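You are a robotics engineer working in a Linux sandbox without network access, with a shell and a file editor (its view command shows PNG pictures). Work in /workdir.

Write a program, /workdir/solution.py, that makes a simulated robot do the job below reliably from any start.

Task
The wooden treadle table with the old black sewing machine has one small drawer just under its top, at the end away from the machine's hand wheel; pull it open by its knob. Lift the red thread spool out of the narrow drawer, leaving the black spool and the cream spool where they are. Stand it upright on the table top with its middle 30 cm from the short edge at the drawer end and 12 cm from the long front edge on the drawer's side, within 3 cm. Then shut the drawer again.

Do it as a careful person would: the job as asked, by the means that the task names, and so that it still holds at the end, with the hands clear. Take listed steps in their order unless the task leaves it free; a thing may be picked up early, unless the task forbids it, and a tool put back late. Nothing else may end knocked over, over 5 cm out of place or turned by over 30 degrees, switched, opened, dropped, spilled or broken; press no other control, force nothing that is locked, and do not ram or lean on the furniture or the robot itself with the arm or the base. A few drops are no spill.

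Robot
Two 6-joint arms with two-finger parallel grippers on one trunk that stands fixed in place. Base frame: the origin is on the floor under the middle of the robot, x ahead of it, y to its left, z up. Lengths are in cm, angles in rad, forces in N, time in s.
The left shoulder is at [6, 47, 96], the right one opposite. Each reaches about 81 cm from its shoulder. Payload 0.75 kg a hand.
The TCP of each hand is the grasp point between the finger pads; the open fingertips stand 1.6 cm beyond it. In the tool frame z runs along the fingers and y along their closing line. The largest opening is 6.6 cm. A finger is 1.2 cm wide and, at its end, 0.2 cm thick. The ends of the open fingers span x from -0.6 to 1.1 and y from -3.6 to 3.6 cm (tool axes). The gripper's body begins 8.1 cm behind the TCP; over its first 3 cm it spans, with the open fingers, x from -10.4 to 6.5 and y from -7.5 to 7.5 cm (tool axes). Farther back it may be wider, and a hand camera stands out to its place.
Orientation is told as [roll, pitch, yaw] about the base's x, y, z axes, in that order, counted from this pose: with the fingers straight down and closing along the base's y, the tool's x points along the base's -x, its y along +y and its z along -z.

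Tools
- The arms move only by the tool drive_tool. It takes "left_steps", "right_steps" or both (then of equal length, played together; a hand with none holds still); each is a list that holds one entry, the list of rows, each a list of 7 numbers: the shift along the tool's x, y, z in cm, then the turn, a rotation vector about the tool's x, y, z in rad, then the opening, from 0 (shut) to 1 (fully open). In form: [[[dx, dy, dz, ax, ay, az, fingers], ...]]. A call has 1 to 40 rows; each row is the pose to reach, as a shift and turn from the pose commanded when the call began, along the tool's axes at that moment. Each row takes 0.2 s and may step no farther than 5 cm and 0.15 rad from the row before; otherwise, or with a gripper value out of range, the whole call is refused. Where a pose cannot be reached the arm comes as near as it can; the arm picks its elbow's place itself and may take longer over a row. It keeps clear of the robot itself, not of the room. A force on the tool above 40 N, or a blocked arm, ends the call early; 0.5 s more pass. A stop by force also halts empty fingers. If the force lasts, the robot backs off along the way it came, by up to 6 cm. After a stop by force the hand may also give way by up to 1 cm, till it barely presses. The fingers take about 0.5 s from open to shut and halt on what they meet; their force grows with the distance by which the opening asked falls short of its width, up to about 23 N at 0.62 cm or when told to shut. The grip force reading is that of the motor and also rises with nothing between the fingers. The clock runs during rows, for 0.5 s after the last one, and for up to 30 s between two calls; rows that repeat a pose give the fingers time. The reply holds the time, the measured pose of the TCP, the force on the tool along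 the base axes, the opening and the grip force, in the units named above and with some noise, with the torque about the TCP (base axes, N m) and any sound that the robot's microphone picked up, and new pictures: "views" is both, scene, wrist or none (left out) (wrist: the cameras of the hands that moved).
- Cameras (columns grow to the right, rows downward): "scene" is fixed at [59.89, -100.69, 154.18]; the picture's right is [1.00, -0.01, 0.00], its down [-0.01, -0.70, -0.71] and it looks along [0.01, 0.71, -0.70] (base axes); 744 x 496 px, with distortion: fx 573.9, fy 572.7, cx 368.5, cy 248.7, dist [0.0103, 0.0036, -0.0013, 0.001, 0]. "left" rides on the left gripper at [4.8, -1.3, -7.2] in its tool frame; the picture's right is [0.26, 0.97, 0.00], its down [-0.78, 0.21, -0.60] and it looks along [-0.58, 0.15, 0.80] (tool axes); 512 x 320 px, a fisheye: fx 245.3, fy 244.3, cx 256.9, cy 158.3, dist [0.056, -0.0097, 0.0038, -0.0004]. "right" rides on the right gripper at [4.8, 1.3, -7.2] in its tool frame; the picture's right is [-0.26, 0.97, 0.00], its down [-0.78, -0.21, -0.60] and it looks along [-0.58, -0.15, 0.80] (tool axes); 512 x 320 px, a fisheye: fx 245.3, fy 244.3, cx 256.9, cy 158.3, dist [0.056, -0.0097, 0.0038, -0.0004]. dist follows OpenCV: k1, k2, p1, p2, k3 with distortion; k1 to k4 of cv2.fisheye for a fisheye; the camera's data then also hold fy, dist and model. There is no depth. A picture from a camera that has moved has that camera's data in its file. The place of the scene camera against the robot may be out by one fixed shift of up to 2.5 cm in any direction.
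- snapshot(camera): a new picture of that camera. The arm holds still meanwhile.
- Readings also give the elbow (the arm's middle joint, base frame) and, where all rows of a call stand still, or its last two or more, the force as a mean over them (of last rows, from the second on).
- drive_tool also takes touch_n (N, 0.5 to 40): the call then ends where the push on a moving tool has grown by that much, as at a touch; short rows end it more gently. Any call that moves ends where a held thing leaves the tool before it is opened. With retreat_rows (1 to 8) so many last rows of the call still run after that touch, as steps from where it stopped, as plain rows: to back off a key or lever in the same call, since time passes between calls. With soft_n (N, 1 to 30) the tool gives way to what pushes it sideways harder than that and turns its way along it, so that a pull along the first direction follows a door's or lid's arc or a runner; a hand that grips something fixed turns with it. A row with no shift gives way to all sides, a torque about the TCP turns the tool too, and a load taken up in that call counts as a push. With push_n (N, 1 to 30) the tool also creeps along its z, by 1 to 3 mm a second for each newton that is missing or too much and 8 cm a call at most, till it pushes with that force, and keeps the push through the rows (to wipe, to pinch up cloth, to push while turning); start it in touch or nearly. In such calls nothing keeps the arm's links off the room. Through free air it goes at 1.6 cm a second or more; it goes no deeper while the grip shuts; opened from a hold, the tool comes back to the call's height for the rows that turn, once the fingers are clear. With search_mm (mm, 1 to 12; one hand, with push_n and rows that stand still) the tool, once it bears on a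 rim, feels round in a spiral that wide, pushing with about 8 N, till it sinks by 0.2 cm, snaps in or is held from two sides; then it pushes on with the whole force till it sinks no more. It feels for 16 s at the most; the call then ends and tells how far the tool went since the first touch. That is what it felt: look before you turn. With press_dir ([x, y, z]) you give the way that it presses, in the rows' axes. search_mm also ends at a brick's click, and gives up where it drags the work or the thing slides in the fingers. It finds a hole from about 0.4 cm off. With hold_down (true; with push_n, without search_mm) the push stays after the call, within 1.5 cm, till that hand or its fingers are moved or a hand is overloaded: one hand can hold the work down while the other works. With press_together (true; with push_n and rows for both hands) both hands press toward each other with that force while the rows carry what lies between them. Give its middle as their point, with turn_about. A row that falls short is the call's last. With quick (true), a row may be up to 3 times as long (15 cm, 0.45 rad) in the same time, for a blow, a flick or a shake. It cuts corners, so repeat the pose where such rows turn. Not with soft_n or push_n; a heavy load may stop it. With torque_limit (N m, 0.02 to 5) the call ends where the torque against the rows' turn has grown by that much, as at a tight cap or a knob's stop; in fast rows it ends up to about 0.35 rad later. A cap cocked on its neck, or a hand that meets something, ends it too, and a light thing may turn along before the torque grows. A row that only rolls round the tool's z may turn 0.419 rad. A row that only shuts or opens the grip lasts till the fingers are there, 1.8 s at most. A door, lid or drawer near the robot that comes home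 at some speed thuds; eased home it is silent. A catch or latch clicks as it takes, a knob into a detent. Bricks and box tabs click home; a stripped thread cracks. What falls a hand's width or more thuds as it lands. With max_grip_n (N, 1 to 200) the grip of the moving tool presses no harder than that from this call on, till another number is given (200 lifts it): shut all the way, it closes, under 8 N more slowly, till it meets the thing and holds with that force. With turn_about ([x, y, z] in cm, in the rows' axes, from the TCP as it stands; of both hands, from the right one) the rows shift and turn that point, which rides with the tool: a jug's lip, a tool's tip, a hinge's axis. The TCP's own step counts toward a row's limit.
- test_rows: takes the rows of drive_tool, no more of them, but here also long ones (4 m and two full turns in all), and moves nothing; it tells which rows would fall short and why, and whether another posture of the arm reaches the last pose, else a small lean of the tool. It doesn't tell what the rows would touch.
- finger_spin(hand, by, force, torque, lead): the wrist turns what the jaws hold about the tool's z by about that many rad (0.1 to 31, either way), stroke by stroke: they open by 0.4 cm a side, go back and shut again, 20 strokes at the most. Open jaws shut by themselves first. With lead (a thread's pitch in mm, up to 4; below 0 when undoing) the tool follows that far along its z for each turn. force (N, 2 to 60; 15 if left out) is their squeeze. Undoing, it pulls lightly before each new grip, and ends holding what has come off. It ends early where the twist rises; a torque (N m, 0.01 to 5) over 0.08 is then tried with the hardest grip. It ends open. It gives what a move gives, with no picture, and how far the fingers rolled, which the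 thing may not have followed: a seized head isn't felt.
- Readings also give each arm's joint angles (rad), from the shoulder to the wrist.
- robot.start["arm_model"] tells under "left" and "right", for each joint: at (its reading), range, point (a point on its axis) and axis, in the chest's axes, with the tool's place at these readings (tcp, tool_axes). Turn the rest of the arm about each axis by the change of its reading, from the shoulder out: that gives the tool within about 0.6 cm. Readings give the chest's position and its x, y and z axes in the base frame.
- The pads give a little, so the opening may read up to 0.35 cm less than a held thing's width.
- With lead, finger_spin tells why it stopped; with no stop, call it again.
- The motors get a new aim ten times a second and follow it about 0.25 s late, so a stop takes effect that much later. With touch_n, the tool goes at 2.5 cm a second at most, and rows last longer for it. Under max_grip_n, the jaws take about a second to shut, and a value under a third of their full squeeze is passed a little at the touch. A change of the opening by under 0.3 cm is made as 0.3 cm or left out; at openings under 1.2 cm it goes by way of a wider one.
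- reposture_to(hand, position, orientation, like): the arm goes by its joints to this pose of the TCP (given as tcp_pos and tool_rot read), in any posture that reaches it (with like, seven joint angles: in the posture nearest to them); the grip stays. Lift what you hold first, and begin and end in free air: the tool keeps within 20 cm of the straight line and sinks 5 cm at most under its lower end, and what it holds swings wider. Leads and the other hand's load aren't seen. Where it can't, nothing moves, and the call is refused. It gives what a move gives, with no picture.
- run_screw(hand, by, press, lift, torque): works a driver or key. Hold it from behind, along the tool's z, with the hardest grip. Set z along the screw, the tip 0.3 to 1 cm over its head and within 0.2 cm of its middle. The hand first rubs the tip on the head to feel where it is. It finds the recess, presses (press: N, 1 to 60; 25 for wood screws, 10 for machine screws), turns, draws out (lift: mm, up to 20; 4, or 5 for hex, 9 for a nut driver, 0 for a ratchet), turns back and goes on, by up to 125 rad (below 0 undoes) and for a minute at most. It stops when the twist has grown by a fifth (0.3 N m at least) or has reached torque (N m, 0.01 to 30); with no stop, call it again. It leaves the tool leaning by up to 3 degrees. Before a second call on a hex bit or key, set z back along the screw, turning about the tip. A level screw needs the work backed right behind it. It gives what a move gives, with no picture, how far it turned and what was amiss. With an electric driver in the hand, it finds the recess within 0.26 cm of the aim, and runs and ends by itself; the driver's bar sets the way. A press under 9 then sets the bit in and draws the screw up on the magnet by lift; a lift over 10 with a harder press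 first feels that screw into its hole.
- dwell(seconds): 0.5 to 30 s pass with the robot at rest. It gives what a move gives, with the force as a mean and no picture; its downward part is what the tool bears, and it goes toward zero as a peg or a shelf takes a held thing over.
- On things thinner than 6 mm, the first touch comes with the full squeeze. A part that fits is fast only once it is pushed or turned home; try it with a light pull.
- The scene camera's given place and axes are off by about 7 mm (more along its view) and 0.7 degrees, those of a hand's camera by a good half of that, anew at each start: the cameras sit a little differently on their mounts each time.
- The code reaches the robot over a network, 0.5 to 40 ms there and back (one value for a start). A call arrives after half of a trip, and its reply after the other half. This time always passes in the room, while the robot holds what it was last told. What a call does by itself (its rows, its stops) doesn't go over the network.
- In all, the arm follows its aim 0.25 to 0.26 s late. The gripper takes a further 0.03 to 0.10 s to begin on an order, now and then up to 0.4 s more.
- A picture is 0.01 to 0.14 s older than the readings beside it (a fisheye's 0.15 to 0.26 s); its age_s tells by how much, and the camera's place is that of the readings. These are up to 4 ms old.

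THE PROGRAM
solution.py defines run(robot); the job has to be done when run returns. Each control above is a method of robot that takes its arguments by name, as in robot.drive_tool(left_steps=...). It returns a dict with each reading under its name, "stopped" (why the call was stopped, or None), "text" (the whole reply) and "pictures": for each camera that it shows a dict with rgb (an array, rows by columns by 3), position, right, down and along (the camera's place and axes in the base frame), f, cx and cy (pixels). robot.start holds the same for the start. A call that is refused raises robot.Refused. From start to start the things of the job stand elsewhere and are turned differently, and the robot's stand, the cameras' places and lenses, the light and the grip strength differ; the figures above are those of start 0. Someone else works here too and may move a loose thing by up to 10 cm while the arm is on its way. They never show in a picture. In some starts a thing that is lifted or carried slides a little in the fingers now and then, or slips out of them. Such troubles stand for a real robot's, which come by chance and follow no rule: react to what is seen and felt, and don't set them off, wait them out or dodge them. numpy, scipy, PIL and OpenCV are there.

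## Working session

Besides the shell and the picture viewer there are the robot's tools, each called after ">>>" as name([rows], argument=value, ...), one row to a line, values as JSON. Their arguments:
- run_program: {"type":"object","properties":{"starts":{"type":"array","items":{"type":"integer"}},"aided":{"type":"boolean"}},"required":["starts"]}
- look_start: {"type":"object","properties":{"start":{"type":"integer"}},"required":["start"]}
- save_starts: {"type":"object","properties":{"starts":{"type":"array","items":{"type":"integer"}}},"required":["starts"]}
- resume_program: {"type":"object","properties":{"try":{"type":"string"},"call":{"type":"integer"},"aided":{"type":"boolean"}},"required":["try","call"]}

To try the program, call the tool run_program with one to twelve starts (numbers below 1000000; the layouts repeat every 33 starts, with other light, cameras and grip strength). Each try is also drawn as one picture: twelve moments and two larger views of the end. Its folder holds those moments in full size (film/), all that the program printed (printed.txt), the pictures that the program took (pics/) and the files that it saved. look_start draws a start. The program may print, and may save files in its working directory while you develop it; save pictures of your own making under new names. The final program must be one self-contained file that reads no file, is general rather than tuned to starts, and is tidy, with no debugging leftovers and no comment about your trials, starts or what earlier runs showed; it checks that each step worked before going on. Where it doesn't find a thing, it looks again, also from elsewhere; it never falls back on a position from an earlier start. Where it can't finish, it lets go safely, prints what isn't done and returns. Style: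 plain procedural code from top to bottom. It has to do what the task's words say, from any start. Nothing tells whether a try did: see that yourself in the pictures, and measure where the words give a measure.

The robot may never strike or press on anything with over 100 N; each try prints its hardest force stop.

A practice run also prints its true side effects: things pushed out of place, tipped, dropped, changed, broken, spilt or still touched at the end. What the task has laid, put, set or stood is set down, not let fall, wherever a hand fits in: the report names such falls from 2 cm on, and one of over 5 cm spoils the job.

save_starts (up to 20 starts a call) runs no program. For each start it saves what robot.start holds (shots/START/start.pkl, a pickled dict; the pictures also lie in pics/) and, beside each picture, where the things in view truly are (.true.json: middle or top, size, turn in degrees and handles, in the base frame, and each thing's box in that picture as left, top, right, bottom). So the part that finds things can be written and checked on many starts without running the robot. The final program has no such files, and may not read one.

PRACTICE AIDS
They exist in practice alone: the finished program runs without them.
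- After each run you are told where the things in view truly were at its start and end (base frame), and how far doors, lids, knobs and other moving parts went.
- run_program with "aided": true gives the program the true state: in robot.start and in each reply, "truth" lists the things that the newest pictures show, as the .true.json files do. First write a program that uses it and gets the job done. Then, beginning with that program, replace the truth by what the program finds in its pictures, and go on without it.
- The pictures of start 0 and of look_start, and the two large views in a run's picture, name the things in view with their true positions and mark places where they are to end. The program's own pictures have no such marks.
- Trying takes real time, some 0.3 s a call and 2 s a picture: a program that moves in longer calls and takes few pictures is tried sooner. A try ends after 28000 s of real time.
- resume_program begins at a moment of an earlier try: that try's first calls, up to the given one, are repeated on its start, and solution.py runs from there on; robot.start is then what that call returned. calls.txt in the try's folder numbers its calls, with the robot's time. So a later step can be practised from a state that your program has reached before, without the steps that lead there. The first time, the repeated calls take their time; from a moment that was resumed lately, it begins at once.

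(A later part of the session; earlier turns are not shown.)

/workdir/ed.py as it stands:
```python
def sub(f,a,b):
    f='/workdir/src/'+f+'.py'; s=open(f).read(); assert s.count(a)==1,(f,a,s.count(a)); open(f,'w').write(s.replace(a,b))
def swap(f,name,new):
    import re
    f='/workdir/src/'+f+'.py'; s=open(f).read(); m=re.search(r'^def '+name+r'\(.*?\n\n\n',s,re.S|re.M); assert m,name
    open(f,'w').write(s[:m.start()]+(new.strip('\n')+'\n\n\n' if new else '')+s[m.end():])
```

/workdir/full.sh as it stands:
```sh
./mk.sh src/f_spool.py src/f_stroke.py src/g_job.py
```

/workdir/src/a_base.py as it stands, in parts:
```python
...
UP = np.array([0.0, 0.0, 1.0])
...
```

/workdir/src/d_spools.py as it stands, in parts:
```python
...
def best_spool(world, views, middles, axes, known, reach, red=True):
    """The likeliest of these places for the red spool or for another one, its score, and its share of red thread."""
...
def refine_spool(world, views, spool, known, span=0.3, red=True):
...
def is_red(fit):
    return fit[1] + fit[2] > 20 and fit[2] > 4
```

```bash
cd /workdir && cat src/f_spool.py && cat src/g_job.py
```

```text
# ---------------------------------------------------------------- looking for the red spool

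def gather_views(robot, world, arm, vantages):
    return [view for view in (look_from(robot, world, arm, *vantage) for vantage in vantages) if view]


def survey_drawer(robot, world, arm, aside):
    """Look into the drawer from several sides and note the spools in it. Returns the red one, or None."""
    def stretch(first, last):
        return [(u, DRAWER_V + v, w) for u in np.linspace(first, last, 5) for v in (-3, 0, 3) for w in (-8.5, -4.3)]

    front, top_edge = DRAWER_FRONT + 1 - world['pulled'], [(0, -5, 0), (0, -18, 0)]
    views = gather_views(robot, world, arm, [((-9, DRAWER_V - 3 * aside, 13), stretch(front, -3) + top_edge),
                                             ((-18, DRAWER_V + 3 * aside, 12), stretch(front + 2, 1) + top_edge),
                                             ((-13 - aside, DRAWER_V + 2, 3.5), stretch(-7, 7)),
                                             ((-12 + aside, DRAWER_V - 2.5, 3.0), stretch(-5, 7))])
    if not views:
        return None
    found = sorted(find_standing(world, views), key=lambda fit: fit[2])
    world['others'] = [fit[0] for fit in sorted(found, key=lambda fit: -fit[1]) if not is_red(fit)][:2]
    world.setdefault('first places', [fit[0][0] for fit in found if fit[1] > 25 and not is_red(fit)])
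    fits = found[-1:] + [find_red_on(world, views, drawer_grid(world, DRAWER_FLOOR, 0.5), world['others'])]
    red = max(fits, key=lambda fit: likelihood(fit) * is_red(fit))
    note('red in drawer', *[np.r_[s[0], s[1], a, b] for s, a, b in fits])  # DEV
    return red[0] if is_red(red) else None


def survey_top(robot, world, arm, aside):
    """Look over the table's top from two sides. Returns the red spool, or None."""
    sights = [(0, 0, 0), (0, -15, 0), (0, -30, 0), (12, 0, 0), (6, -18, 2), (12, -12, 2), (12, -24, 2), (*GOAL, 2), (14, -36, 2)]
    views = gather_views(robot, world, arm, [((-7, -18 - 4 * aside, 17), sights), ((-7 + 3 * aside, -9, 19), sights)])
    if not views:
        return None
    red = find_red_on(world, views, level_grid((1.5, -50), (22, -1.5), 0.0, 0.5), [])
    note('red on top', np.r_[red[0][0], red[0][1], red[1:]])  # DEV
    return red[0] if is_red(red) else None


def find_red(robot, world, side):
    """Find the red spool, first where it was last, then elsewhere and from other sides."""
    surveys = [survey_top, survey_drawer] if on_top(world['red']) else [survey_drawer, survey_top]
    for aside in (side, -side):
        for survey in surveys:
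            red = survey(robot, world, world['arms'][world['working']], aside)
            if red:
                world['red'] = right_way_up(red, world['red'])
                return
    raise Unfinished('the red spool was not found')


def others_in_place(robot, world):
    """Look whether the other spools still stand about where they were first seen."""
    survey_drawer(robot, world, world['arms'][world['working']], 1)
    return all(any(np.linalg.norm(middle - place) < 5 for middle, _ in world['others']) for place in world.get('first places', []))


def right_way_up(spool, before):
    """The spool with its axis toward the end that belongs on top; one that fell has that end farther off."""
    if upright(spool[1]) or before is None:
        return spool
    toward_top = spool[0] - before[0] if upright(before[1]) else before[1]
    return spool[0], spool[1] * np.copysign(1, spool[1] @ toward_top)


def on_top(spool):
    return spool is not None and spool[0][2] > 0


def unchanged(world, view):
    """Whether the view has the spools where they were. It refines the red one's place."""
    red, others = world['red'], world['others']
    points = spool_points(red, levels=(-1.5, 0, 1.5, 2.5))
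    showing = clear_in(view, pixels(view, view['eye'], points)) & ~hidden(world, view['eye'][0], points, others)
    if showing.mean() > 0.5:
        red, score, _ = refine_spool(world, [view], red, others, 0.7)
        note('red again', np.r_[red[0], red[0][:2] - world['red'][0][:2], score, showing.mean()])  # DEV
        if score < 6:
            return False
        across = np.cross(red[1], np.cross(red[0] - world['red'][0], red[1]))
        red = world['red'][0] + ramp(score, 10, 25) * across, red[1]
    world['red'] = red
    stranger = best_spool(world, [view], drawer_grid(world, STANDING_LEVEL, 0.3), UP, [red, *others], 3.5)
    if stranger[1] > 7: note('red stranger', stranger[0][0], stranger[1])  # DEV
    return on_top(red) or stranger[1] < 16


# ---------------------------------------------------------------- taking and carrying the spool

CARRY_HEIGHT = 3.6
HEADINGS = np.arange(-174.0, 175, 12)
SPOTS = np.array([[u, v] for u in (5.0, 8.0, GOAL[0]) for v in np.linspace(-10, GOAL[1], 6)])


def search(merit, bounds, rounds=24):
    """The best row of figures within these bounds, found by breeding random ones, and its merit."""
    rng, (low, high) = np.random.default_rng(0), np.array(bounds, float).T
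    rows = rng.uniform(low, high, (300, len(low)))
    merits = merit(rows)
    for i in range(rounds):
        best = np.argsort(-merits)[:max(12, 30 - i)]
        a, b, c, d = rng.choice(best, (4, 60))
        parents = np.where((merits[a] > merits[b])[:, None], rows[a], rows[b])
        change = rng.uniform(0.3, 1, (60, 1)) * (rows[c] - rows[d]) + rng.normal(size=parents.shape) * (high - low) * 0.07 * 0.9**i
        fresh = np.clip(parents + change, low, high)
        rows, merits = np.vstack([rows[best], fresh]), np.r_[merits[best], merit(fresh)]
    return rows[np.argmax(merits)], merits.max()


def ease_at(world, arm, pitch):
    """How easily the arm holds a spool at each of the spots and headings, with its fingers leaning by pitch."""
    points = np.repeat(np.c_[SPOTS, np.full(len(SPOTS), CARRY_HEIGHT + 1)], len(HEADINGS), axis=0)
    poses = placing(FINGERTIP, attitude(np.tile(HEADINGS, len(SPOTS)), pitch), points)
    return arm_ease(world, arm, poses).reshape(len(SPOTS), -1)


def ease_onward(world):
    """How easily the arm that best reaches the goal, which is the last spot, takes a spool from each of the spots."""
    return max((ease_at(world, arm, 45).max(1) for arm in world['arms'].values()), key=lambda ease: ease[-1])


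def ease_to_stand_up(world, axes):
    """How easily an arm stands up a spool that lies at each of the spots along each of these axes."""
    eases = np.max([ease_at(world, arm, 45) for arm in world['arms'].values()], axis=0)
    return [np.interp(heading_of(-axes), HEADINGS, ease, period=360) for ease in eases]


def backed_off(poses, way):
    return poses[0] + way * unit(UP - poses[1][..., 2]), poses[1]


def pinch_poses(spool, rows):
    """Poses that pinch the spool, and the shifts by which the hand gets clear of the top's edge from there."""
    heading, pitch, roll, along, _, inset, aside, back, rise = rows.T
    grip = np.c_[0.3 - 0.08 * inset, aside, 1.6 - inset]
    poses = placing(grip, attitude(heading, pitch, roll), spool[0] + along[:, None] * spool[1])
    return poses, rise[:, None] * UP - back[:, None] * level_way(heading)


def pinch_room(world, arm, spool, rows):
    """The least room that the hand and the spool have on the way in and out, and the arm's ease."""
    poses, out = pinch_poses(spool, rows)
    hand = spread_out(poses, hand_points(arm['name'], rows[:, 4]))
    slim, whole = spool_points(spool, SPOOL_RADIUS - 1.0, (-1.5, 0, 2.0)), spool_points(spool)
    stand = backed_off(shifted(poses, out), 4.5)
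    gaps = [spools_gap(hand + shift[:, None], [spool]) for shift in (0 * out, 0.5 * out, out, stand[0] - poses[0])]
    for shift in (0 * out, 0.5 * (stand[0] - poses[0] + out), stand[0] - poses[0]):
        gaps += [room_gap(world, hand + shift[:, None]), 0.8 * spools_gap(hand + shift[:, None], world['others'])]
    for share, lift in ((0.3, 0), (0.65, 0), (1, 0), (1, 1.2), (1, 2.8), (1, 5)):
        shift = (share * out + lift * UP)[:, None]
        gaps += [room_gap(world, hand + shift), 0.8 * spools_gap(hand + shift, world['others']),
                 room_gap(world, slim + shift), 1.5 * spools_gap(whole + shift, world['others'])]
    lifted = lifted_out(spool, poses, out)
    return np.min(gaps, axis=0), np.min([arm_ease(world, arm, each) for each in (poses, stand, lifted)], axis=0)


def lifted_out(spool, poses, out):
    return poses[0] + out * [1, 1, 0] + (CARRY_HEIGHT - spool[0][2]) * UP, poses[1]


def by_its_ends(axis):
    """Whether the fingers close on the ends of a spool that has this axis in the tool's frame."""
    return abs(axis[..., 1]) > 0.7


def seen_from(pose, spool):
    """The spool's middle and axis in the frame of a tool whose fingers have closed on it."""
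    axis = spool[1] @ pose[1]
    return (spool[0] - pose[0]) @ pose[1] * [1, 0, 1], unit(axis * ([0, 1, 0] if by_its_ends(axis) else [1, 0, 1]))


def resting_pitches(axis):
    """The fingers' lean at which a held spool with this axis stands, and that at which it lies."""
    standing = np.where(by_its_ends(axis), 90, np.degrees(np.arctan2(-axis[..., 0], -axis[..., 2])))
    return standing, standing % 180 - 90


def pinch_choices(spool):
    """Ranges of heading, pitch, roll, place along the spool and opening, one set for each way to take it."""
    if upright(spool[1]):
        return [[headings, leans, (0, 0), (-1.2, 1.6), (3.7, 5.6)]
                for headings in ((-150, -30), (-45, 45), (30, 150)) for leans in ((-45, 0), (0, 60))]
    ways = heading_of(spool[1]) + np.array([[-10, 10], [170, 190]])
    return ([[headings, leans, (-25, 25), (-2.1, 2.1), (3.7, 5.6)]
             for headings in ways for leans in ((-50, -28), (-28, 15), (15, 40), (40, 50))]
            + [[headings + 90, (-45, 50), (0, 0), (0, 0), (6.0, FULL_OPENING)] for headings in ways])


def plan_pinch(world, arm):
    """The best pinch of the red spool for this arm: its merit, its room and its row of figures.

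    A lying spool that can't be stood up from a pinch is taken so that it can be laid down more handily.
    """
    spool, pitches = world['red'], np.arange(-45, 61, 7.5)
    reach = np.array([ease_at(world, arm, pitch).max(1) for pitch in pitches])
    to_goal, to_spot = reach[:, -1], np.minimum(reach, ease_onward(world)).max(1)

    def merit(rows):
        _, _, roll, along, _, inset, _, back, _ = rows.T
        poses, (room, ease) = pinch_poses(spool, rows)[0], pinch_room(world, arm, spool, rows)
        stands = ((spread_out(poses, BODY[arm['name']]) - spool[0]) @ spool[1]).min(1) > 1 - SPOOL_HEIGHT / 2
        lean = np.where(stands, *resting_pitches(spool[1] @ poses[1]))
        ease = np.minimum(ease, np.interp(lean, pitches, to_spot) - 0.3)
        firm = 0.15 * np.minimum(inset, 1.0) - 0.09 * np.maximum(abs(along), 0.3) - 0.01 * back
        firm += 0.1 * ramp(lean, -5, 25) - 0.002 * abs(roll)
        direct = (0.2 + on_top(spool)) * ramp(np.interp(lean, pitches, to_goal), 0.3, 1.5)
        direct = np.where(stands, direct, -float(on_top(spool) or upright(spool[1])))
        return np.interp(room, (-5, 0, 0.4, 1), (-10, 0, 0.4, 0.7)) + np.minimum(ease - 1, 0) + firm + direct

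    rest, best = [(0.4, 1.8), (-0.3, 0.3), (0, 7), (1, 6)], (-np.inf, -1.0, None)
    for row, value in sorted((search(merit, choice + rest) for choice in pinch_choices(spool)), key=lambda plan: -plan[1]):
        if value < max(best[0], -1.5):
            break
        (positions, axes), out = pinch_poses(spool, row[None])
        pose, (room, ease) = (positions[0], axes[0]), pinch_room(world, arm, spool, row[None])
        onward = plan_stand(world, arm, lifted_out(spool, pose, out[0]), seen_from(pose, spool))[2]
        note('pinch plan', arm['name'], value, room[0], ease[0], onward, row)  # DEV
        value += min(onward - 0.7, 0)
        if value > best[0]:
            best = value, min(room[0], ease[0], onward), row
    return best


def holding(arm):
    """Whether the fingers are shut on something as wide as the spool."""
    return arm['held'] and abs(arm['width'] + 0.3 - (SPOOL_HEIGHT if by_its_ends(arm['held'][1]) else 2 * SPOOL_RADIUS)) < 0.7


def pinch(robot, world, arm, row):
    """Take the red spool and lift it. Returns whether the hand has it."""
    def way_in(gone):
        """The pose this far from the grip: first clear of the top's edge, then backed off."""
        (positions, axes), out = pinch_poses(world['red'], row[None])
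        return backed_off((positions[0] + min(gone, corner) * unit(out[0]), axes[0]), max(gone - corner, 0))

    opening, corner, tips = row[4], np.hypot(*row[-2:]), hand_points(arm['name'], 2.5)
    near = next(gone for gone in np.arange(0.6, 12, 0.3) if spools_gap(carry(way_in(gone), tips), [world['red']]) > 0.8)
    arm['opening'] = FULL_OPENING
    if not unchanged(world, approach(robot, world, arm, way_in(corner + 4.5))):
        return False
    set_fingers(robot, arm, opening)
    go(robot, world, arm, [way_in(max(near, corner)), way_in(near)], 1.0)
    settle(robot, world, arm, way_in(near))
    if unchanged(world, look(robot, world, arm)):
        if feel_toward(robot, world, arm, [way_in(corner)] * int(near > corner + 0.3) + [way_in(0)], 0.6):
            settle(robot, world, arm, way_in(0), tries=2, learn=0.3)
        if np.linalg.norm(way_in(0)[0] - tool_pose(world, arm)[0]) < 0.7:
            dev_truth(robot, world, arm, 'at grip')  # DEV
            set_fingers(robot, arm, 0.0)
            arm['held'] = seen_from(tool_pose(world, arm), world['red'])
    note('pinched', arm['width'])  # DEV
    if holding(arm):
        go(robot, world, arm, [way_in(corner)], 0.8)
    if not holding(arm):
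        arm['held'] = None
        set_fingers(robot, arm, opening)
        go(robot, world, arm, [way_in(corner), way_in(corner + 4.5)], 0.8)
        return False
    go(robot, world, arm, [raised(way_in(corner), way_in(0)[0][2] + CARRY_HEIGHT - world['red'][0][2])], 0.8)
    return True


def spool_in_hand(robot, world, arm):
    """Look how the spool sits in the fingers: it may have slid or swung about their closing line."""
    view = new_view(robot.snapshot(camera=arm['name'])['pictures'][arm['name']])
    cover_fingers(view, arm['mount'], arm['width'])
    pose, held = tool_pose(world, arm), arm['held']
    view['eye'] = chain(pose, arm['mount'])
    near_end = SPOOL_HEIGHT / 2 * np.sign((arm['mount'][0] - held[0]) @ held[1])

    def placed(rows):
        axes = turn(rows[:, 3:] * [0, 1, 0]) @ held[1]
        return held[0] + rows[:, :3] + near_end * (held[1] - axes), axes

    def merit(rows):
        middles, axes = placed(rows)
        signs = [spool_signs(world, view, carry(pose, middles), axes @ pose[1].T, [], reach) for reach in (3, 8)]
        along, across = abs(rows[:, :3] @ held[1]), np.linalg.norm(np.cross(rows[:, :3], held[1]), axis=1)
        return np.sum(signs, axis=(0, 1)) / 2 - 2 * along - 7 * across - 15 * abs(rows[:, 3])

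    row, score = max((search(merit, np.outer([-size, -0.3, -size, -0.4 * size], [1, -1])) for size in (0.5, 2.0)),
                     key=lambda fit: fit[1])
    note('in hand', held[0], held[1], row, score, merit(np.zeros((1, 4))))  # DEV
    keep(kind='held', hand=arm['name'], mount=arm['mount'], width=arm['width'], pose=pose, held=held, new=tuple(part[0] for part in placed(row[None])))  # DEV
    return tuple(part[0] for part in placed(row[None])) if score > 10 else held


def carrying_poses(pose, held, spot, axes, count):
    """Poses that take the held spool low over the drawer and the top to the spot, where the tool has these axes."""
    middle = carry(pose, held[0])
    corners = np.array([middle, [max(middle[0], 3), middle[1], CARRY_HEIGHT], [*spot, CARRY_HEIGHT]])
    gone = np.r_[0, np.cumsum(np.linalg.norm(np.diff(corners, axis=0), axis=1) + 1e-3)]
    shares = np.linspace(0, 1, count + 1)[1:]
    points = np.stack([np.interp(shares * gone[-1], gone, part) for part in corners.T], -1)
    turns = shares[:, None] * turn_of(axes @ pose[1].T)[..., None, :]
    return placing(held[0], turn(turns.reshape(-1, 3)) @ pose[1], np.broadcast_to(points, turns.shape).reshape(-1, 3))


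def plan_stand(world, arm, pose, held):
    """The spot and the tool's axes for setting the held spool down, and the ease of the way there.

    If it can't be stood at the goal, it is stood, or else laid, where it can be taken again.
    """
    best, points = (-np.inf, GOAL, pose[1], -1.0), hand_points(arm['name'], 4.5)[::3]
    for pitch, stands in zip(resting_pitches(held[1]), (True, False)):
        if abs(pitch) > 70:
            continue
        choices = attitude(HEADINGS, pitch)
        swing = np.linalg.norm(turn_of(choices @ pose[1].T), axis=1)
        for spot, onward in zip(SPOTS, ease_onward(world) if stands else ease_to_stand_up(world, choices @ held[1])):
            poses = carrying_poses(pose, held, spot, choices, 8)
            ease = np.minimum(arm_ease(world, arm, poses), room_gap(world, spread_out(poses, points)) / 1.5)
            resting = placing(held[0], choices, [*spot, half_height(choices[0] @ held[1])])
            ease = np.minimum(ease.reshape(len(choices), 8).min(1), room_gap(world, spread_out(resting, points)) / 0.7)
            miss = np.linalg.norm(spot - GOAL)
            merit = 3 * np.minimum(ease - 0.6, 0) + 0.2 * np.minimum(ease, 2) - 0.1 * swing + np.minimum(onward - 1.5, 0)
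            merit += (miss == 0 if stands else -2) - 0.02 * miss
            if merit.max() > best[0]:
                best = merit.max(), spot, choices[np.argmax(merit)], ease[np.argmax(merit)]
    return best[1:]


def stand_spool(robot, world, arm):
    """Carry the held spool over the top, more slowly once the arm was stopped, set it down there and let go."""
    pace = 1.0
    for _ in range(8):
        if not holding(arm):
            break
        held = arm['held'] = spool_in_hand(robot, world, arm)
        pose = tool_pose(world, arm)
        spot, axes, ease = plan_stand(world, arm, pose, held)
        note('stand plan', spot, axes[:, 2], 'ease', ease, 'axis', axes @ held[1])  # DEV
        way = np.linalg.norm(carry(pose, held[0]) - [*spot, CARRY_HEIGHT])
        if ease < 0 or (way < 1.0 and np.linalg.norm(axes[2] - pose[1][2]) < 0.14):
            break
        count = 2 + int((way / 1.2 + np.linalg.norm(turn_of(axes @ pose[1].T)) / 0.1) / pace)
        if follow(robot, arm, readings_for(world, arm, carrying_poses(pose, held, spot, axes, count))):
            pace = 0.4
        middle, axis = carry(tool_pose(world, arm), held[0]), axes @ held[1]
        if middle[0] > 0:
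            world['red'] = middle * [1, 1, 0] + half_height(axis) * UP, axis
        note('carried', middle, arm['width'], pace)  # DEV
        dev_truth(robot, world, arm, 'carried')  # DEV
    set_down(robot, world, arm)


def set_down(robot, world, arm):
    """Lower the held spool, if it is still there, till it rests on what is under it; then let go and back off."""
    pose, width = tool_pose(world, arm), arm['width']
    if holding(arm):
        middle, axis = chain(pose, arm['held'])
        support = 0.0 if middle[0] > 0 else DRAWER_FLOOR
        resting = shifted(pose, (support + half_height(axis) - middle[2]) * UP)
        for _ in range(5):
            if tool_pose(world, arm)[0][2] > resting[0][2] + 0.6:
                go(robot, world, arm, [shifted(resting, 0.4 * UP)], 0.4)
        feel_toward(robot, world, arm, [shifted(resting, -0.45 * UP)], 0.3)
        dev_truth(robot, world, arm, 'set')  # DEV
    arm['held'] = None
    for wider in (0.8, 2.2):
        set_fingers(robot, arm, min(width + wider, FULL_OPENING))
    go(robot, world, arm, [backed_off(tool_pose(world, arm), 5.3)], 1.0)


# ---------------------------------------------------------------- the job

def move_drawer(robot, world, target):
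    for _ in range(6):
        if abs(world['pulled'] - target) < 0.4:
            return
        slide_drawer(robot, world, target)
    raise Unfinished('the drawer did not go all the way')


def best_plan(world, plan):
    """The better of the two arms' plans: the arm's name, the room that the plan has, and its other parts."""
    arms = world['arms']
    plans = {name: plan(world, arms[name]) for name in HANDS}
    name = max(HANDS, key=lambda name: plans[name][0] + 0.1 * (name == world['working']) - 0.25 * arms[name]['misses'])
    return name, *plans[name][1:]


def bring_spool(robot, world):
    """Look for the red spool and coax or carry it on, till it is seen to stand at its place."""
    wanted_room = 0.3
    for _ in range(30):
        find_red(robot, world, (-1)**world['dead ends'])
        dev_mark(world)  # DEV
        middle, axis = red = world['red']
        if on_top(red) and upright(axis) and np.linalg.norm(middle[:2] - GOAL) < 2:
            return
        in_drawer = upright(axis) and not on_top(red)
        name, room, row = (None, -1, None) if in_drawer and middle[0] > 1.5 else best_plan(world, plan_pinch)
        if in_drawer and room < wanted_room:
            if world['pulled'] < DRAWER_TRAVEL - 0.6:
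                move_drawer(robot, world, DRAWER_TRAVEL)
                continue
            stroking, leeway, gain, kind, figures = best_plan(world, plan_stroke)
            note('coax choice', stroking, leeway, gain, figures)  # DEV
            if (gain > 0.3 and leeway > -0.05) or (room < 0 and gain > 0.1 and leeway > -0.2):
                stroke(robot, world, use_arm(robot, world, stroking), kind, figures)
                world['dead ends'] = 0
                continue
        if room < -0.2:
            world['dead ends'], world['caution'] = world['dead ends'] + 1, 0.0
            if world['dead ends'] > 5:
                raise Unfinished('there is no room to take the red spool')
            continue
        arm = use_arm(robot, world, name)
        if pinch(robot, world, arm, row):
            stand_spool(robot, world, arm)
        else:
            wanted_room, arm['misses'] = wanted_room + 0.15, arm['misses'] + 1
    raise Unfinished('the red spool did not get to its place')


def run(robot):
    world = {'pulled': 0.0, 'others': [], 'red': None, 'working': None, 'caution': 0.0, 'dead ends': 0,
             'state': np.zeros(len(FIRST_DOUBT)), 'covariance': np.diag(FIRST_DOUBT**2),
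             'arms': {name: new_arm(robot, name) for name in HANDS}}
    steps_left = ['open the drawer', 'stand the red spool at its place', 'shut the drawer']
    try:
        dev_truth(robot, world, None, '')  # DEV
        locate_table(robot, world)
        move_drawer(robot, world, DRAWER_TRAVEL)
        steps_left.pop(0)
        bring_spool(robot, world)
        steps_left.pop(0)
        if not others_in_place(robot, world):
            print('Not done as asked: one of the other spools no longer stands where it stood.')
        world['others'] = []
        move_drawer(robot, world, 0.0)
        steps_left = ['make sure that the red spool is still at its place']
        bring_spool(robot, world)
        print('The red spool stands at its place and the drawer is shut.')
    except (Unfinished, robot.Refused) as reason:
        print(f"Stopped because {reason}. Not done: {'; '.join(steps_left)}.")
    if world['working']:
        arm = world['arms'][world['working']]
        with suppress(robot.Refused):
            if arm['held']:
                set_down(robot, world, arm)
            set_fingers(robot, arm, FULL_OPENING)
            park(robot, arm)
```

```bash
cd /workdir && cat > /tmp/e.py <<'EOF'
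from ed import sub, swap
sub('d_spools', """        fit = refine_spool(world, views, best_spool(world, views, grid, UP, known, 3.5, red)[0], known, red=red)
        if fit[1] > 6:
            found.append(fit)
""", """        spool, score, _ = best_spool(world, views, grid, UP, known, 3.5, red)
        if score > 6:
            found.append(refine_spool(world, views, spool, known, red=red))
""")
sub('f_spool', """    world.setdefault('first places', [fit[0][0] for fit in found if fit[1] > 25 and not is_red(fit)])
""", """    world['places'] = [fit[0][0] for fit in found if fit[1] > 5 and not is_red(fit)]
    world.setdefault('first places', [fit[0][0] for fit in found if fit[1] > 25 and not is_red(fit)])
""")
sub('f_spool', """    return all(any(np.linalg.norm(middle - place) < 5 for middle, _ in world['others']) for place in world.get('first places', []))
""", """    return all(any(np.linalg.norm(place - first) < 5 for place in world['places']) for first in world.get('first places', []))
""")
EOF
PYTHONPATH=. python3 /tmp/e.py && ./full.sh && diff <(sed -n '/^def find_standing/,/^def find_red_on/p' src/d_spools.py) <(sed -n '/^def find_standing/,/^def find_red_on/p' src_bak9/d_spools.py); cat src/f_stroke.py; cat mk.sh; cat goal.py
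```

```text
# ---------------------------------------------------------------- coaxing the spool out of a tight place

LANE = WALL_INNER - SPOOL_RADIUS
FLAT_PITCH = 65.5
OPEN_FINGERS = np.vstack([(FINGER + [0, FULL_OPENING / 2, 0]) * [1, side, 1] for side in (-1, 1)])


def walls(world):
    """The side walls and the front wall: the way to each, and how far that way a spool's middle can be."""
    return np.array([[0, 1, 0, LANE + DRAWER_V], [0, -1, 0, LANE - DRAWER_V],
                     [-1, 0, 0, world['pulled'] - DRAWER_FRONT - SPOOL_RADIUS]])


def wall_gap(wall, middles):
    return wall[3] - middles @ wall[:3]


def crowding(world, middles):
    """The gap that a spool standing at each of these places has to the other spools."""
    gaps = [np.linalg.norm((middles - other[0])[..., :2], axis=-1) - 2 * SPOOL_RADIUS for other in world['others']]
    return np.min([np.full(middles.shape[:-1], 9.0), *gaps], axis=0)


def prospects(world):
    """A function that rates places in the drawer: by the most open place to be reached from there, less the way."""
    step, front = 0.25, DRAWER_FRONT + SPOOL_RADIUS - world['pulled']
    ticks = np.arange(front - 1, 9.0, step), DRAWER_V + np.arange(-LANE, LANE + step, step)
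    places = np.stack(np.meshgrid(*ticks, [STANDING_LEVEL], indexing='ij'), -1)[:, :, 0]
    u, beside, crowd = places[..., 0], LANE - abs(places[..., 1] - DRAWER_V), crowding(world, places)
    lengthwise = ramp(-u, 3, 7) * ramp(u - front, 0, 4)
    openness = 10 * np.minimum(np.minimum(beside + 1.2 * lengthwise, 2), np.minimum(0.3 - 0.6 * u, 0.7 * crowd))
    costs, rating = step * np.array([[4, 3, 4], [2.5, 0, 2.5], [1.6, 1, 1.6]]), openness
    for _ in range(len(u)):
        rating = np.maximum(rating, grey_dilation(rating, structure=-costs) - 2 * np.maximum(0.3 - crowd, 0))
    return lambda middles: map_coordinates(rating, (middles - places[0, 0]).T[:2] / step, order=1, mode='nearest')


def lower_tip(axes):
    """The outer edge of the lower one of the open fingertips, for each of these stacked axes."""
    return FINGERTIP - np.outer(np.sign(axes[:, 2, 1]), [0, FULL_OPENING / 2 + FINGER_SECTIONS[-1, 4], 0])


def pad_slope(axes):
    """How steeply the lower finger's pad slopes, in degrees: along that line it keeps its gap to the top's edge."""
    return np.degrees(np.arcsin(-axes[:, 2, 2])) - 5


def stroke_stops(axes, tips, heading, slope):
    """The tool's positions for these places of the lower fingertip, with the ways in and out under the top's edge.

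    The way out rises at least as steeply as the finger's pad, so that the finger drags no other spool along.
    """
    slopes = slope, np.maximum(slope, pad_slope(axes))
    mouths = [tip - np.clip(tip[:, :1] + 1.5, 2, 10) * attitude(heading, 90 - rise)[..., 2]
              for tip, rise in zip((tips[0], tips[-1]), slopes)]
    stands = [backed_off((mouth, axes), 3.0)[0] for mouth in mouths]
    return placing(lower_tip(axes), axes, [stands[0], mouths[0], *tips, mouths[1], stands[1]])[0]


def hook_stroke(spool, rows):
    """The lower finger's sloping back is laid on the spool's far rim and draws it along.

    Like roll_stroke it returns the tool's axes, its stops, the way to press, the spool's end and the stroke's worth.
    """
    heading, pitch, spin, over, lift, slope, veer, length = rows.T
    axes, dip = attitude(heading, pitch, 0, spin), over * np.tan(np.radians(FLAT_PITCH - pitch))
    touch = spool[0] + (SPOOL_RADIUS + over)[:, None] * level_way(heading) + np.outer(SPOOL_HEIGHT / 2 - dip, UP)
    drag = -length[:, None] * level_way(heading + veer)
    tips = [touch + np.outer(dip + lift, UP), touch, touch + drag / 2, touch + drag, touch + drag + np.outer(dip + 0.7, UP)]
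    worth = 0.4 * ramp(FLAT_PITCH - pitch, 2, 10) + 0.4 * ramp(over, 0, 0.9) + 0.2 * ramp(slope, 3, 20)
    worth += 0.3 * lift - (veer / 50)**2 - 0.75
    return axes, stroke_stops(axes, tips, heading, slope), -0.45 * UP, spool[0] + drag, worth


def roll_stroke(wall, lengthwise, spool, rows):
    """The lower fingertip presses the spool to a wall and rolls it along that."""
    heading, pitch, spin, depth, behind, length, aside, slope, veer = rows.T
    axes, toward, gap = attitude(heading, pitch, 0, spin), wall[:3], wall_gap(wall, spool[0])
    points = spread_out(placing(lower_tip(axes), axes, -np.outer(depth, UP)), OPEN_FINGERS)
    points[np.linalg.norm(points[..., :2], axis=-1) > 4.5] = 9.0
    tips, worth = [], 0.6 * ramp(depth, 0.7, 1.25) + 0.8 * ramp(aside, 0.1, 0.6) - 0.3 * max(gap - 0.8, 0) - 1.3
    for rolled in (0 * length, length / 2, length, length + 0.35):
        along = points @ lengthwise + (rolled - behind)[:, None]
        reach = np.where(abs(along) < SPOOL_RADIUS, points @ toward + np.sqrt(abs(SPOOL_RADIUS**2 - along**2)), -9)
        # Only the finger's inner edge, which is every other point, bites, and only well below the spool's rim.
        biting, touching = np.where(points[..., 2] < -0.45, reach, -9)[:, ::2], np.where(points[..., 2] < 0, reach, -9)
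        ahead = along[np.arange(len(rows)), 2 * biting.argmax(1)]
        worth -= 2 * np.maximum(touching.max(1) - biting.max(1) - 0.08, 0) + 2 * np.maximum(abs(ahead + 0.4) - 0.8, 0)
        shift = np.c_[2 * rolled - behind, gap - biting.max(1), SPOOL_HEIGHT / 2 - depth]
        tips.append(spool[0] + shift @ [lengthwise, toward, UP])
    lift = np.clip(1.9 * length * np.tan(np.radians(pad_slope(axes))), 0.5, 1.3)
    tips = [tips[0] - np.outer(gap + aside, toward), *tips[:3], tips[2] - np.outer(aside, toward) + np.outer(lift, UP)]
    end = spool[0] + gap * toward + np.outer(length, lengthwise)
    return axes, stroke_stops(axes, tips, heading + veer, slope), 0.85 * toward, end, worth


def stroke_room(world, arm, axes, stops, press):
    """The least room that the hand has along each stroke, the arm's ease, and how long it runs close to other spools.

    The fingertips may brush another spool a little toward its wall; the rest of the hand keeps well clear.
    """
    local, others, gaps, closeness = hand_points(arm['name'], FULL_OPENING), world['others'], [], []
    hand, at_tip, at_body = local @ np.swapaxes(axes, 1, 2), local[:, 2] > -2.5, local[:, 2] < -6
    brushed = [(middle + [0, np.copysign(min(LANE - abs(middle[1] - DRAWER_V), 0.6), middle[1] - DRAWER_V), 0], axis)
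               for middle, axis in others]
    for index in (0, 1, 1.2, 1.4, 1.6, 1.8, 2, 3, 3.5, 4, 4.5, 5, 6, 6.25, 6.5, 7):
        first, share = int(index), index % 1
        points = hand + (stops[first] + share * (stops[first + 1] - stops[first]))[:, None]
        points += 0.4 * (3 <= index <= 5) * press * [1, 1, 0]
        tips, fingers = spools_gap(points[:, at_tip], brushed), spools_gap(points[:, ~at_tip], others)
        clear = room_gap(world, points) - world['caution'] - 0.2 * (index < 1.3)
        # A finger that is laid on a spool can give way to the top's edge, but only a little before it wedges.
        gaps += [np.minimum(clear + 0.1, 3 * clear + 0.22) if press[2] else clear - 0.1,
                 tips + 0.2, fingers, spools_gap(points[:, at_body], others) - 0.45]
        closeness.append(np.maximum(0.7 - np.minimum(tips, fingers), 0))
        if index <= 2:
            gaps.append(spools_gap(points, [world['red']]) - 0.1)
    ease = np.min([arm_ease(world, arm, (stops[i], axes)) for i in (0, 3, 5, 8)], axis=0)
    return np.min(gaps, axis=0), ease, np.mean(closeness, axis=0)


def plan_stroke(world, arm):
    """The best stroke for this arm: its merit, its room, its gain, its kind and its row of figures."""
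    red, rating, best = world['red'], prospects(world), (-np.inf,)
    hook = [(0.3, 1.2), (0.05, 0.6), (3, 45), (-28, 28), (1, 8)]
    roll = [(0.7, 1.8), (0, 1.8), (0.6, 1.8), (0.15, 0.8)]
    choices = [(hook_stroke, [(-45, 45), (35, 62), (spin, spin), *hook]) for spin in (-90, 90)]
    for wall in walls(world):
        ways = np.cross(UP, wall[:3]) * [[1], [-1]]
        kind = partial(roll_stroke, wall, ways[np.argmax(rating(red[0] + 1.2 * ways))])
        for side in (-1, 1) if wall_gap(wall, red[0]) < 2 else ():
            flat = [(-45, 45), (50, 80), (90 * side - 20, 90 * side + 20), *roll, (0, 30), (-20, 20)]
            steep = [(-120, 120), (-30, 30), (5 * side - 4, 5 * side + 4), *roll, (70, 90), (0, 0)]
            choices.append((kind, flat if red[0][0] > -3 else steep))
    for kind, bounds in choices:
        def merit(rows):
            axes, stops, press, end, worth = kind(red, rows)
            room, ease, closeness = stroke_room(world, arm, axes, stops, press)
            bump = np.min([crowding(world, red[0] + share * (end - red[0])) - 0.3 for share in (0.25, 0.5, 0.75, 1)]
                          + [wall_gap(wall, end) for wall in walls(world)], axis=0)
            gain = rating(end) - rating(red[0][None])
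            worth += 0.35 * np.log(np.maximum(gain, 0) + 0.2) + 2 * np.minimum(gain - 0.35, 0) + np.minimum(bump, 0)
            worth += np.interp(room, (-5, 0, 0.3, 1), (-20, 0, 0.5, 0.8)) - 0.6 * closeness
            return worth + np.minimum(1.5 * ease - 0.7, 0.12 * np.minimum(ease, 1.5) - 0.15)

        row, value = search(merit, bounds, 32)
        axes, stops, press, end, worth = kind(red, row[None])
        room, ease, _ = stroke_room(world, arm, axes, stops, press)
        note('coax plan', arm['name'], len(row), value, 'room', room[0], 'ease', ease[0], 'worth', worth[0], 'end', end[0, :2] - [0, DRAWER_V], row)  # DEV
        if value > best[0]:
            best = value, min(room[0], ease[0]), rating(end)[0] - rating(red[0][None])[0], kind, row
    return best


def without_drift(world, arm, press):
    """The arm yields mostly across its own plane; a press aimed more that way doesn't make the hand drift aside."""
    shoulder = carry(inverse(table_pose(world['state'])), SHOULDER[arm['name']])
    across = unit(np.cross(UP, world['red'][0] - shoulder))
    yielding = across * (across @ press) + 0.08 * press
    return press + np.clip(yielding * (press @ press) / (press @ yielding) - press, -0.6, 0.6)


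def stroke(robot, world, arm, kind, row):
    def stop(index, pressed=False):
        axes, stops, press, _, _ = kind(world['red'], row[None])
        return stops[index, 0] + pressed * without_drift(world, arm, press), axes[0]

    arm['opening'] = FULL_OPENING
    if not unchanged(world, approach(robot, world, arm, stop(0))):
        return
    go(robot, world, arm, [stop(1)], 1.0)
    way_out = [stop(1), stop(0)]
    undisturbed = unchanged(world, look(robot, world, arm))
    if undisturbed and feel_toward(robot, world, arm, [stop(2)], 0.6, 0.45):
        dev_truth(robot, world, arm, 'beside')  # DEV
        go(robot, world, arm, [stop(3), stop(3, True)], 0.2, 0)
        note('  pressed', tool_pose(world, arm)[0] - stop(3)[0], arm['force'])  # DEV
        dev_truth(robot, world, arm, 'pressed')  # DEV
        for index in (4, 5):
            follow(robot, arm, readings_for(world, arm, way_through(stop(index - 1, True), [stop(index, True)], 0.25)), 0)
            note('  dragged', tool_pose(world, arm)[0] - stop(index)[0], arm['force'])  # DEV
            dev_truth(robot, world, arm, 'dragged')  # DEV
        go(robot, world, arm, [stop(6)], 0.3)
        way_out = [stop(7), stop(8)]
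        world['red'], world['caution'] = (kind(world['red'], row[None])[3][0], UP), world['caution'] / 2
    elif undisturbed:
        world['caution'] += 0.08
    go(robot, world, arm, way_out, 0.7)
    dev_truth(robot, world, arm, 'out')  # DEV


#!/bin/bash
cat src/a_base.py src/b_arm.py src/c_shape.py src/d_see.py src/d_spools.py src/e_move.py "$@" src/z_dev.py > solution.py
python3 -m pyflakes solution.py 2>/dev/null || python3 -c "import ast;ast.parse(open('solution.py').read())"
import sys,numpy as np
def dist(top,yaw,sp):
    a=np.radians(yaw+90); R=np.array([[np.cos(a),-np.sin(a)],[np.sin(a),np.cos(a)]])
    o=np.array(top)+R@[-21.75,37.96]; return (np.array(sp)-o)@R
if __name__=='__main__':
  for n,top,yaw,sp in [(2,(62.9,-22.6),-115,(57.3,-11.0)),(3,(75.5,-16.5),-70,(62.9,-12.4)),(5,(75.5,-16.5),-70,(63.5,-13.0)),(7,(75.5,-11.5),-70,(63.5,-7.6)),(9,(55.9,-29.7),-115,(50.3,-18.4)),(10,(75.5,-16.5),-70,(63.6,-13.0)),(11,(55.9,-36.8),-115,(50.6,-25.5)),(13,(75.5,-16.5),-70,(62.7,-12.3))]:
    p=dist(top,yaw,sp); print(n,p.round(2),np.linalg.norm(p-[12,-30]).round(2))
```

>>> run_program(starts=[452,485,518,551,584,445,478,433,466,441,474,459])

```text
start 452: the program ran to its end; ended at 630 s after 257 calls; force stops 0; side effects: none; picture: runs/069_start452/film.png
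truly, at the start (base frame, cm): treadle table drawer middle [60.1, -2.3, 68.4], slid to 0.0 (shut 0.0, open 22.5); treadle table top top [55.9, -29.7, 76.0], turned -115.0 degrees; old sewing machine hand wheel middle [56.9, -54.6, 89.2], turned to -0.0 degrees (shut 0.0, open 360.0)
truly, at the end (base frame, cm): treadle table drawer middle [60.1, -2.3, 68.4], slid to -0.0 (shut 0.0, open 22.5); thread spool middle [50.6, -17.6, 78.5], turned 127.0 degrees; treadle table top top [55.9, -29.7, 76.0], turned -115.0 degrees; old sewing machine hand wheel middle [56.9, -54.6, 89.2], turned to -0.0 degrees (shut 0.0, open 360.0)
truly, parts that move: treadle table drawer slides from 0 (shut) to 225 (open) mm: 0 at the start, 0 to 225 on the way, -0 at the end; old sewing machine hand wheel turns from 0 (shut) to 360 (open) degrees: -0 at the start, -0 to -0 on the way, -0 at the end
The red spool stands at its place and the drawer is shut.

start 485: the program ran to its end; ended at 589 s after 259 calls; force stops 1, the hardest at 40 N; side effects: none; picture: runs/069_start485/film.png
truly, at the start (base frame, cm): treadle table drawer middle [60.1, -2.3, 68.4], slid to 0.0 (shut 0.0, open 22.5); treadle table top top [55.9, -29.7, 76.0], turned -115.0 degrees; old sewing machine hand wheel middle [56.9, -54.6, 89.2], turned to -0.0 degrees (shut 0.0, open 360.0)
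truly, at the end (base frame, cm): treadle table drawer middle [60.1, -2.3, 68.4], slid to -0.0 (shut 0.0, open 22.5); thread spool middle [50.4, -17.5, 78.5], turned 127.0 degrees; treadle table top top [55.9, -29.7, 76.0], turned -115.0 degrees; old sewing machine hand wheel middle [56.9, -54.6, 89.2], turned to -0.0 degrees (shut 0.0, open 360.0)
truly, parts that move: treadle table drawer slides from 0 (shut) to 225 (open) mm: 0 at the start, 0 to 225 on the way, -0 at the end; old sewing machine hand wheel turns from 0 (shut) to 360 (open) degrees: -0 at the start, -0 to -0 on the way, -0 at the end
The red spool stands at its place and the drawer is shut.

start 518: the program ran to its end; ended at 704 s after 286 calls; force stops 1, the hardest at 40 N; side effects: none; picture: runs/069_start518/film.png
truly, at the start (base frame, cm): treadle table drawer middle [60.1, -2.3, 68.4], slid to 0.0 (shut 0.0, open 22.5); treadle table top top [55.9, -29.7, 76.0], turned -115.0 degrees; old sewing machine hand wheel middle [56.9, -54.6, 89.2], turned to -0.0 degrees (shut 0.0, open 360.0)
truly, at the end (base frame, cm): treadle table drawer middle [60.1, -2.3, 68.4], slid to -0.0 (shut 0.0, open 22.5); thread spool middle [50.4, -17.9, 78.5], turned 142.0 degrees; treadle table top top [55.9, -29.7, 76.0], turned -115.0 degrees; old sewing machine hand wheel middle [56.9, -54.6, 89.2], turned to -0.0 degrees (shut 0.0, open 360.0)
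truly, parts that move: treadle table drawer slides from 0 (shut) to 225 (open) mm: 0 at the start, 0 to 225 on the way, -0 at the end; old sewing machine hand wheel turns from 0 (shut) to 360 (open) degrees: -0 at the start, -0 to -0 on the way, -0 at the end
The red spool stands at its place and the drawer is shut.

start 551: the program ran to its end; ended at 635 s after 277 calls; force stops 0; side effects: none; picture: runs/069_start551/film.png
truly, at the start (base frame, cm): treadle table drawer middle [60.1, -2.3, 68.4], slid to 0.0 (shut 0.0, open 22.5); treadle table top top [55.9, -29.7, 76.0], turned -115.0 degrees
truly, at the end (base frame, cm): treadle table drawer middle [60.1, -2.3, 68.4], slid to -0.0 (shut 0.0, open 22.5); thread spool middle [50.8, -18.0, 78.5], turned 142.0 degrees; treadle table top top [55.9, -29.7, 76.0], turned -115.0 degrees; old sewing machine hand wheel middle [56.9, -54.6, 89.2], turned to -0.0 degrees (shut 0.0, open 360.0)
truly, parts that move: treadle table drawer slides from 0 (shut) to 225 (open) mm: 0 at the start, 0 to 225 on the way, -0 at the end; old sewing machine hand wheel turns from 0 (shut) to 360 (open) degrees: -0 at the start, -0 to -0 on the way, -0 at the end
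The red spool stands at its place and the drawer is shut.

start 584: the program ran to its end; ended at 761 s after 313 calls; force stops 2, the hardest at 40 N; side effects: none; picture: runs/069_start584/film.png
truly, at the start (base frame, cm): treadle table drawer middle [60.1, -2.3, 68.4], slid to 0.0 (shut 0.0, open 22.5); treadle table top top [55.9, -29.7, 76.0], turned -115.0 degrees
truly, at the end (base frame, cm): treadle table drawer middle [60.1, -2.3, 68.4], slid to -0.0 (shut 0.0, open 22.5); thread spool middle [50.7, -18.2, 78.5], turned 133.0 degrees; treadle table top top [55.9, -29.7, 76.0], turned -115.0 degrees; old sewing machine hand wheel middle [56.9, -54.6, 89.2], turned to -0.0 degrees (shut 0.0, open 360.0)
truly, parts that move: treadle table drawer slides from 0 (shut) to 225 (open) mm: 0 at the start, 0 to 225 on the way, -0 at the end; old sewing machine hand wheel turns from 0 (shut) to 360 (open) degrees: -0 at the start, -0 to -0 on the way, -0 at the end
The red spool stands at its place and the drawer is shut.

start 445: the program ran to its end; ended at 764 s after 315 calls; force stops 1, the hardest at 40 N; side effects: none; picture: runs/069_start445/film.png
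truly, at the start (base frame, cm): treadle table drawer middle [59.1, 5.8, 68.4], slid to 0.0 (shut 0.0, open 22.5); treadle table top top [75.5, -16.5, 76.0], turned -70.0 degrees
truly, at the end (base frame, cm): treadle table drawer middle [59.1, 5.8, 68.4], slid to -0.0 (shut 0.0, open 22.5); thread spool middle [63.5, -12.1, 78.5], turned 116.0 degrees; treadle table top top [75.5, -16.5, 76.0], turned -70.0 degrees
truly, parts that move: treadle table drawer slides from 0 (shut) to 225 (open) mm: 0 at the start, 0 to 225 on the way, -0 at the end; old sewing machine hand wheel turns from 0 (shut) to 360 (open) degrees: -0 at the start, -0 to -0 on the way, -0 at the end
The red spool stands at its place and the drawer is shut.

start 478: the program ran to its end; ended at 885 s after 344 calls; force stops 1, the hardest at 40 N; side effects: none; picture: runs/069_start478/film.png
truly, at the start (base frame, cm): treadle table drawer middle [59.1, 5.8, 68.4], slid to 0.0 (shut 0.0, open 22.5); treadle table top top [75.5, -16.5, 76.0], turned -70.0 degrees
truly, at the end (base frame, cm): treadle table drawer middle [59.1, 5.8, 68.4], slid to -0.0 (shut 0.0, open 22.5); thread spool middle [63.5, -12.2, 78.5], turned 112.0 degrees; treadle table top top [75.5, -16.5, 76.0], turned -70.0 degrees
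truly, parts that move: treadle table drawer slides from 0 (shut) to 225 (open) mm: 0 at the start, 0 to 225 on the way, -0 at the end; old sewing machine hand wheel turns from 0 (shut) to 360 (open) degrees: -0 at the start, -0 to -0 on the way, -0 at the end
The red spool stands at its place and the drawer is shut.

start 433: the program ran to its end; ended at 854 s after 351 calls; force stops 0; side effects: none; picture: runs/069_start433/film.png
truly, at the start (base frame, cm): treadle table drawer middle [60.1, -2.3, 68.4], slid to 0.0 (shut 0.0, open 22.5); treadle table top top [55.9, -29.7, 76.0], turned -115.0 degrees; old sewing machine hand wheel middle [56.9, -54.6, 89.2], turned to -0.0 degrees (shut 0.0, open 360.0)
truly, at the end (base frame, cm): treadle table drawer middle [60.1, -2.3, 68.4], slid to -0.0 (shut 0.0, open 22.5); thread spool middle [50.3, -17.4, 78.5], turned -138.0 degrees; treadle table top top [55.9, -29.7, 76.0], turned -115.0 degrees; old sewing machine hand wheel middle [56.9, -54.6, 89.2], turned to -0.0 degrees (shut 0.0, open 360.0)
truly, parts that move: treadle table drawer slides from 0 (shut) to 225 (open) mm: 0 at the start, 0 to 225 on the way, -0 at the end; old sewing machine hand wheel turns from 0 (shut) to 360 (open) degrees: -0 at the start, -0 to -0 on the way, -0 at the end
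The red spool stands at its place and the drawer is shut.

start 466: the program ran to its end; ended at 973 s after 376 calls; force stops 1, the hardest at 40 N; side effects: none; picture: runs/069_start466/film.png
truly, at the start (base frame, cm): treadle table drawer middle [60.1, -2.3, 68.4], slid to 0.0 (shut 0.0, open 22.5); treadle table top top [55.9, -29.7, 76.0], turned -115.0 degrees; old sewing machine hand wheel middle [56.9, -54.6, 89.2], turned to -0.0 degrees (shut 0.0, open 360.0)
truly, at the end (base frame, cm): treadle table drawer middle [60.1, -2.3, 68.4], slid to 0.0 (shut 0.0, open 22.5); thread spool middle [50.8, -18.7, 78.5], turned -97.0 degrees; treadle table top top [55.9, -29.7, 76.0], turned -115.0 degrees; old sewing machine hand wheel middle [56.9, -54.6, 89.2], turned to -0.0 degrees (shut 0.0, open 360.0)
truly, parts that move: treadle table drawer slides from 0 (shut) to 225 (open) mm: 0 at the start, 0 to 216 on the way, 0 at the end; old sewing machine hand wheel turns from 0 (shut) to 360 (open) degrees: -0 at the start, -0 to -0 on the way, -0 at the end
The red spool stands at its place and the drawer is shut.

start 441: the program ran to its end; ended at 710 s after 308 calls; force stops 1, the hardest at 40 N; side effects: none; picture: runs/069_start441/film.png
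truly, at the start (base frame, cm): treadle table drawer middle [59.1, 5.9, 68.4], slid to 0.0 (shut 0.0, open 22.5); treadle table top top [75.5, -16.5, 76.0], turned -70.0 degrees
truly, at the end (base frame, cm): treadle table drawer middle [59.1, 5.9, 68.4], slid to -0.0 (shut 0.0, open 22.5); thread spool middle [64.0, -12.4, 78.5], turned 97.0 degrees; treadle table top top [75.5, -16.5, 76.0], turned -70.0 degrees
truly, parts that move: treadle table drawer slides from 0 (shut) to 225 (open) mm: 0 at the start, 0 to 225 on the way, -0 at the end; old sewing machine hand wheel turns from 0 (shut) to 360 (open) degrees: -0 at the start, -0 to -0 on the way, -0 at the end
The red spool stands at its place and the drawer is shut.

start 474: the program ran to its end; ended at 745 s after 307 calls; force stops 0; side effects: none; picture: runs/069_start474/film.png
truly, at the start (base frame, cm): treadle table drawer middle [59.1, 5.9, 68.4], slid to 0.0 (shut 0.0, open 22.5); treadle table top top [75.5, -16.5, 76.0], turned -70.0 degrees
truly, at the end (base frame, cm): treadle table drawer middle [59.1, 5.9, 68.4], slid to 0.0 (shut 0.0, open 22.5); thread spool middle [63.8, -12.5, 78.5], turned 100.0 degrees; treadle table top top [75.5, -16.5, 76.0], turned -70.0 degrees
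truly, parts that move: treadle table drawer slides from 0 (shut) to 225 (open) mm: 0 at the start, 0 to 222.4 on the way, 0 at the end; old sewing machine hand wheel turns from 0 (shut) to 360 (open) degrees: -0 at the start, -0 to -0 on the way, -0 at the end
The red spool stands at its place and the drawer is shut.

start 459: the program ran to its end; ended at 452 s after 209 calls; force stops 0; side effects: none; picture: runs/069_start459/film.png
truly, at the start (base frame, cm): treadle table drawer middle [60.1, -2.3, 68.4], slid to 0.0 (shut 0.0, open 22.5); treadle table top top [55.9, -29.7, 76.0], turned -115.0 degrees; old sewing machine hand wheel middle [56.9, -54.6, 89.2], turned to -0.0 degrees (shut 0.0, open 360.0)
truly, at the end (base frame, cm): treadle table drawer middle [60.1, -2.3, 68.4], slid to -0.0 (shut 0.0, open 22.5); thread spool middle [50.8, -18.3, 78.5], turned 109.0 degrees; treadle table top top [55.9, -29.7, 76.0], turned -115.0 degrees; old sewing machine hand wheel middle [56.9, -54.6, 89.2], turned to -0.0 degrees (shut 0.0, open 360.0)
truly, parts that move: treadle table drawer slides from 0 (shut) to 225 (open) mm: 0 at the start, 0 to 224.7 on the way, -0 at the end; old sewing machine hand wheel turns from 0 (shut) to 360 (open) degrees: -0 at the start, -0 to -0 on the way, -0 at the end
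The red spool stands at its place and the drawer is shut.
```

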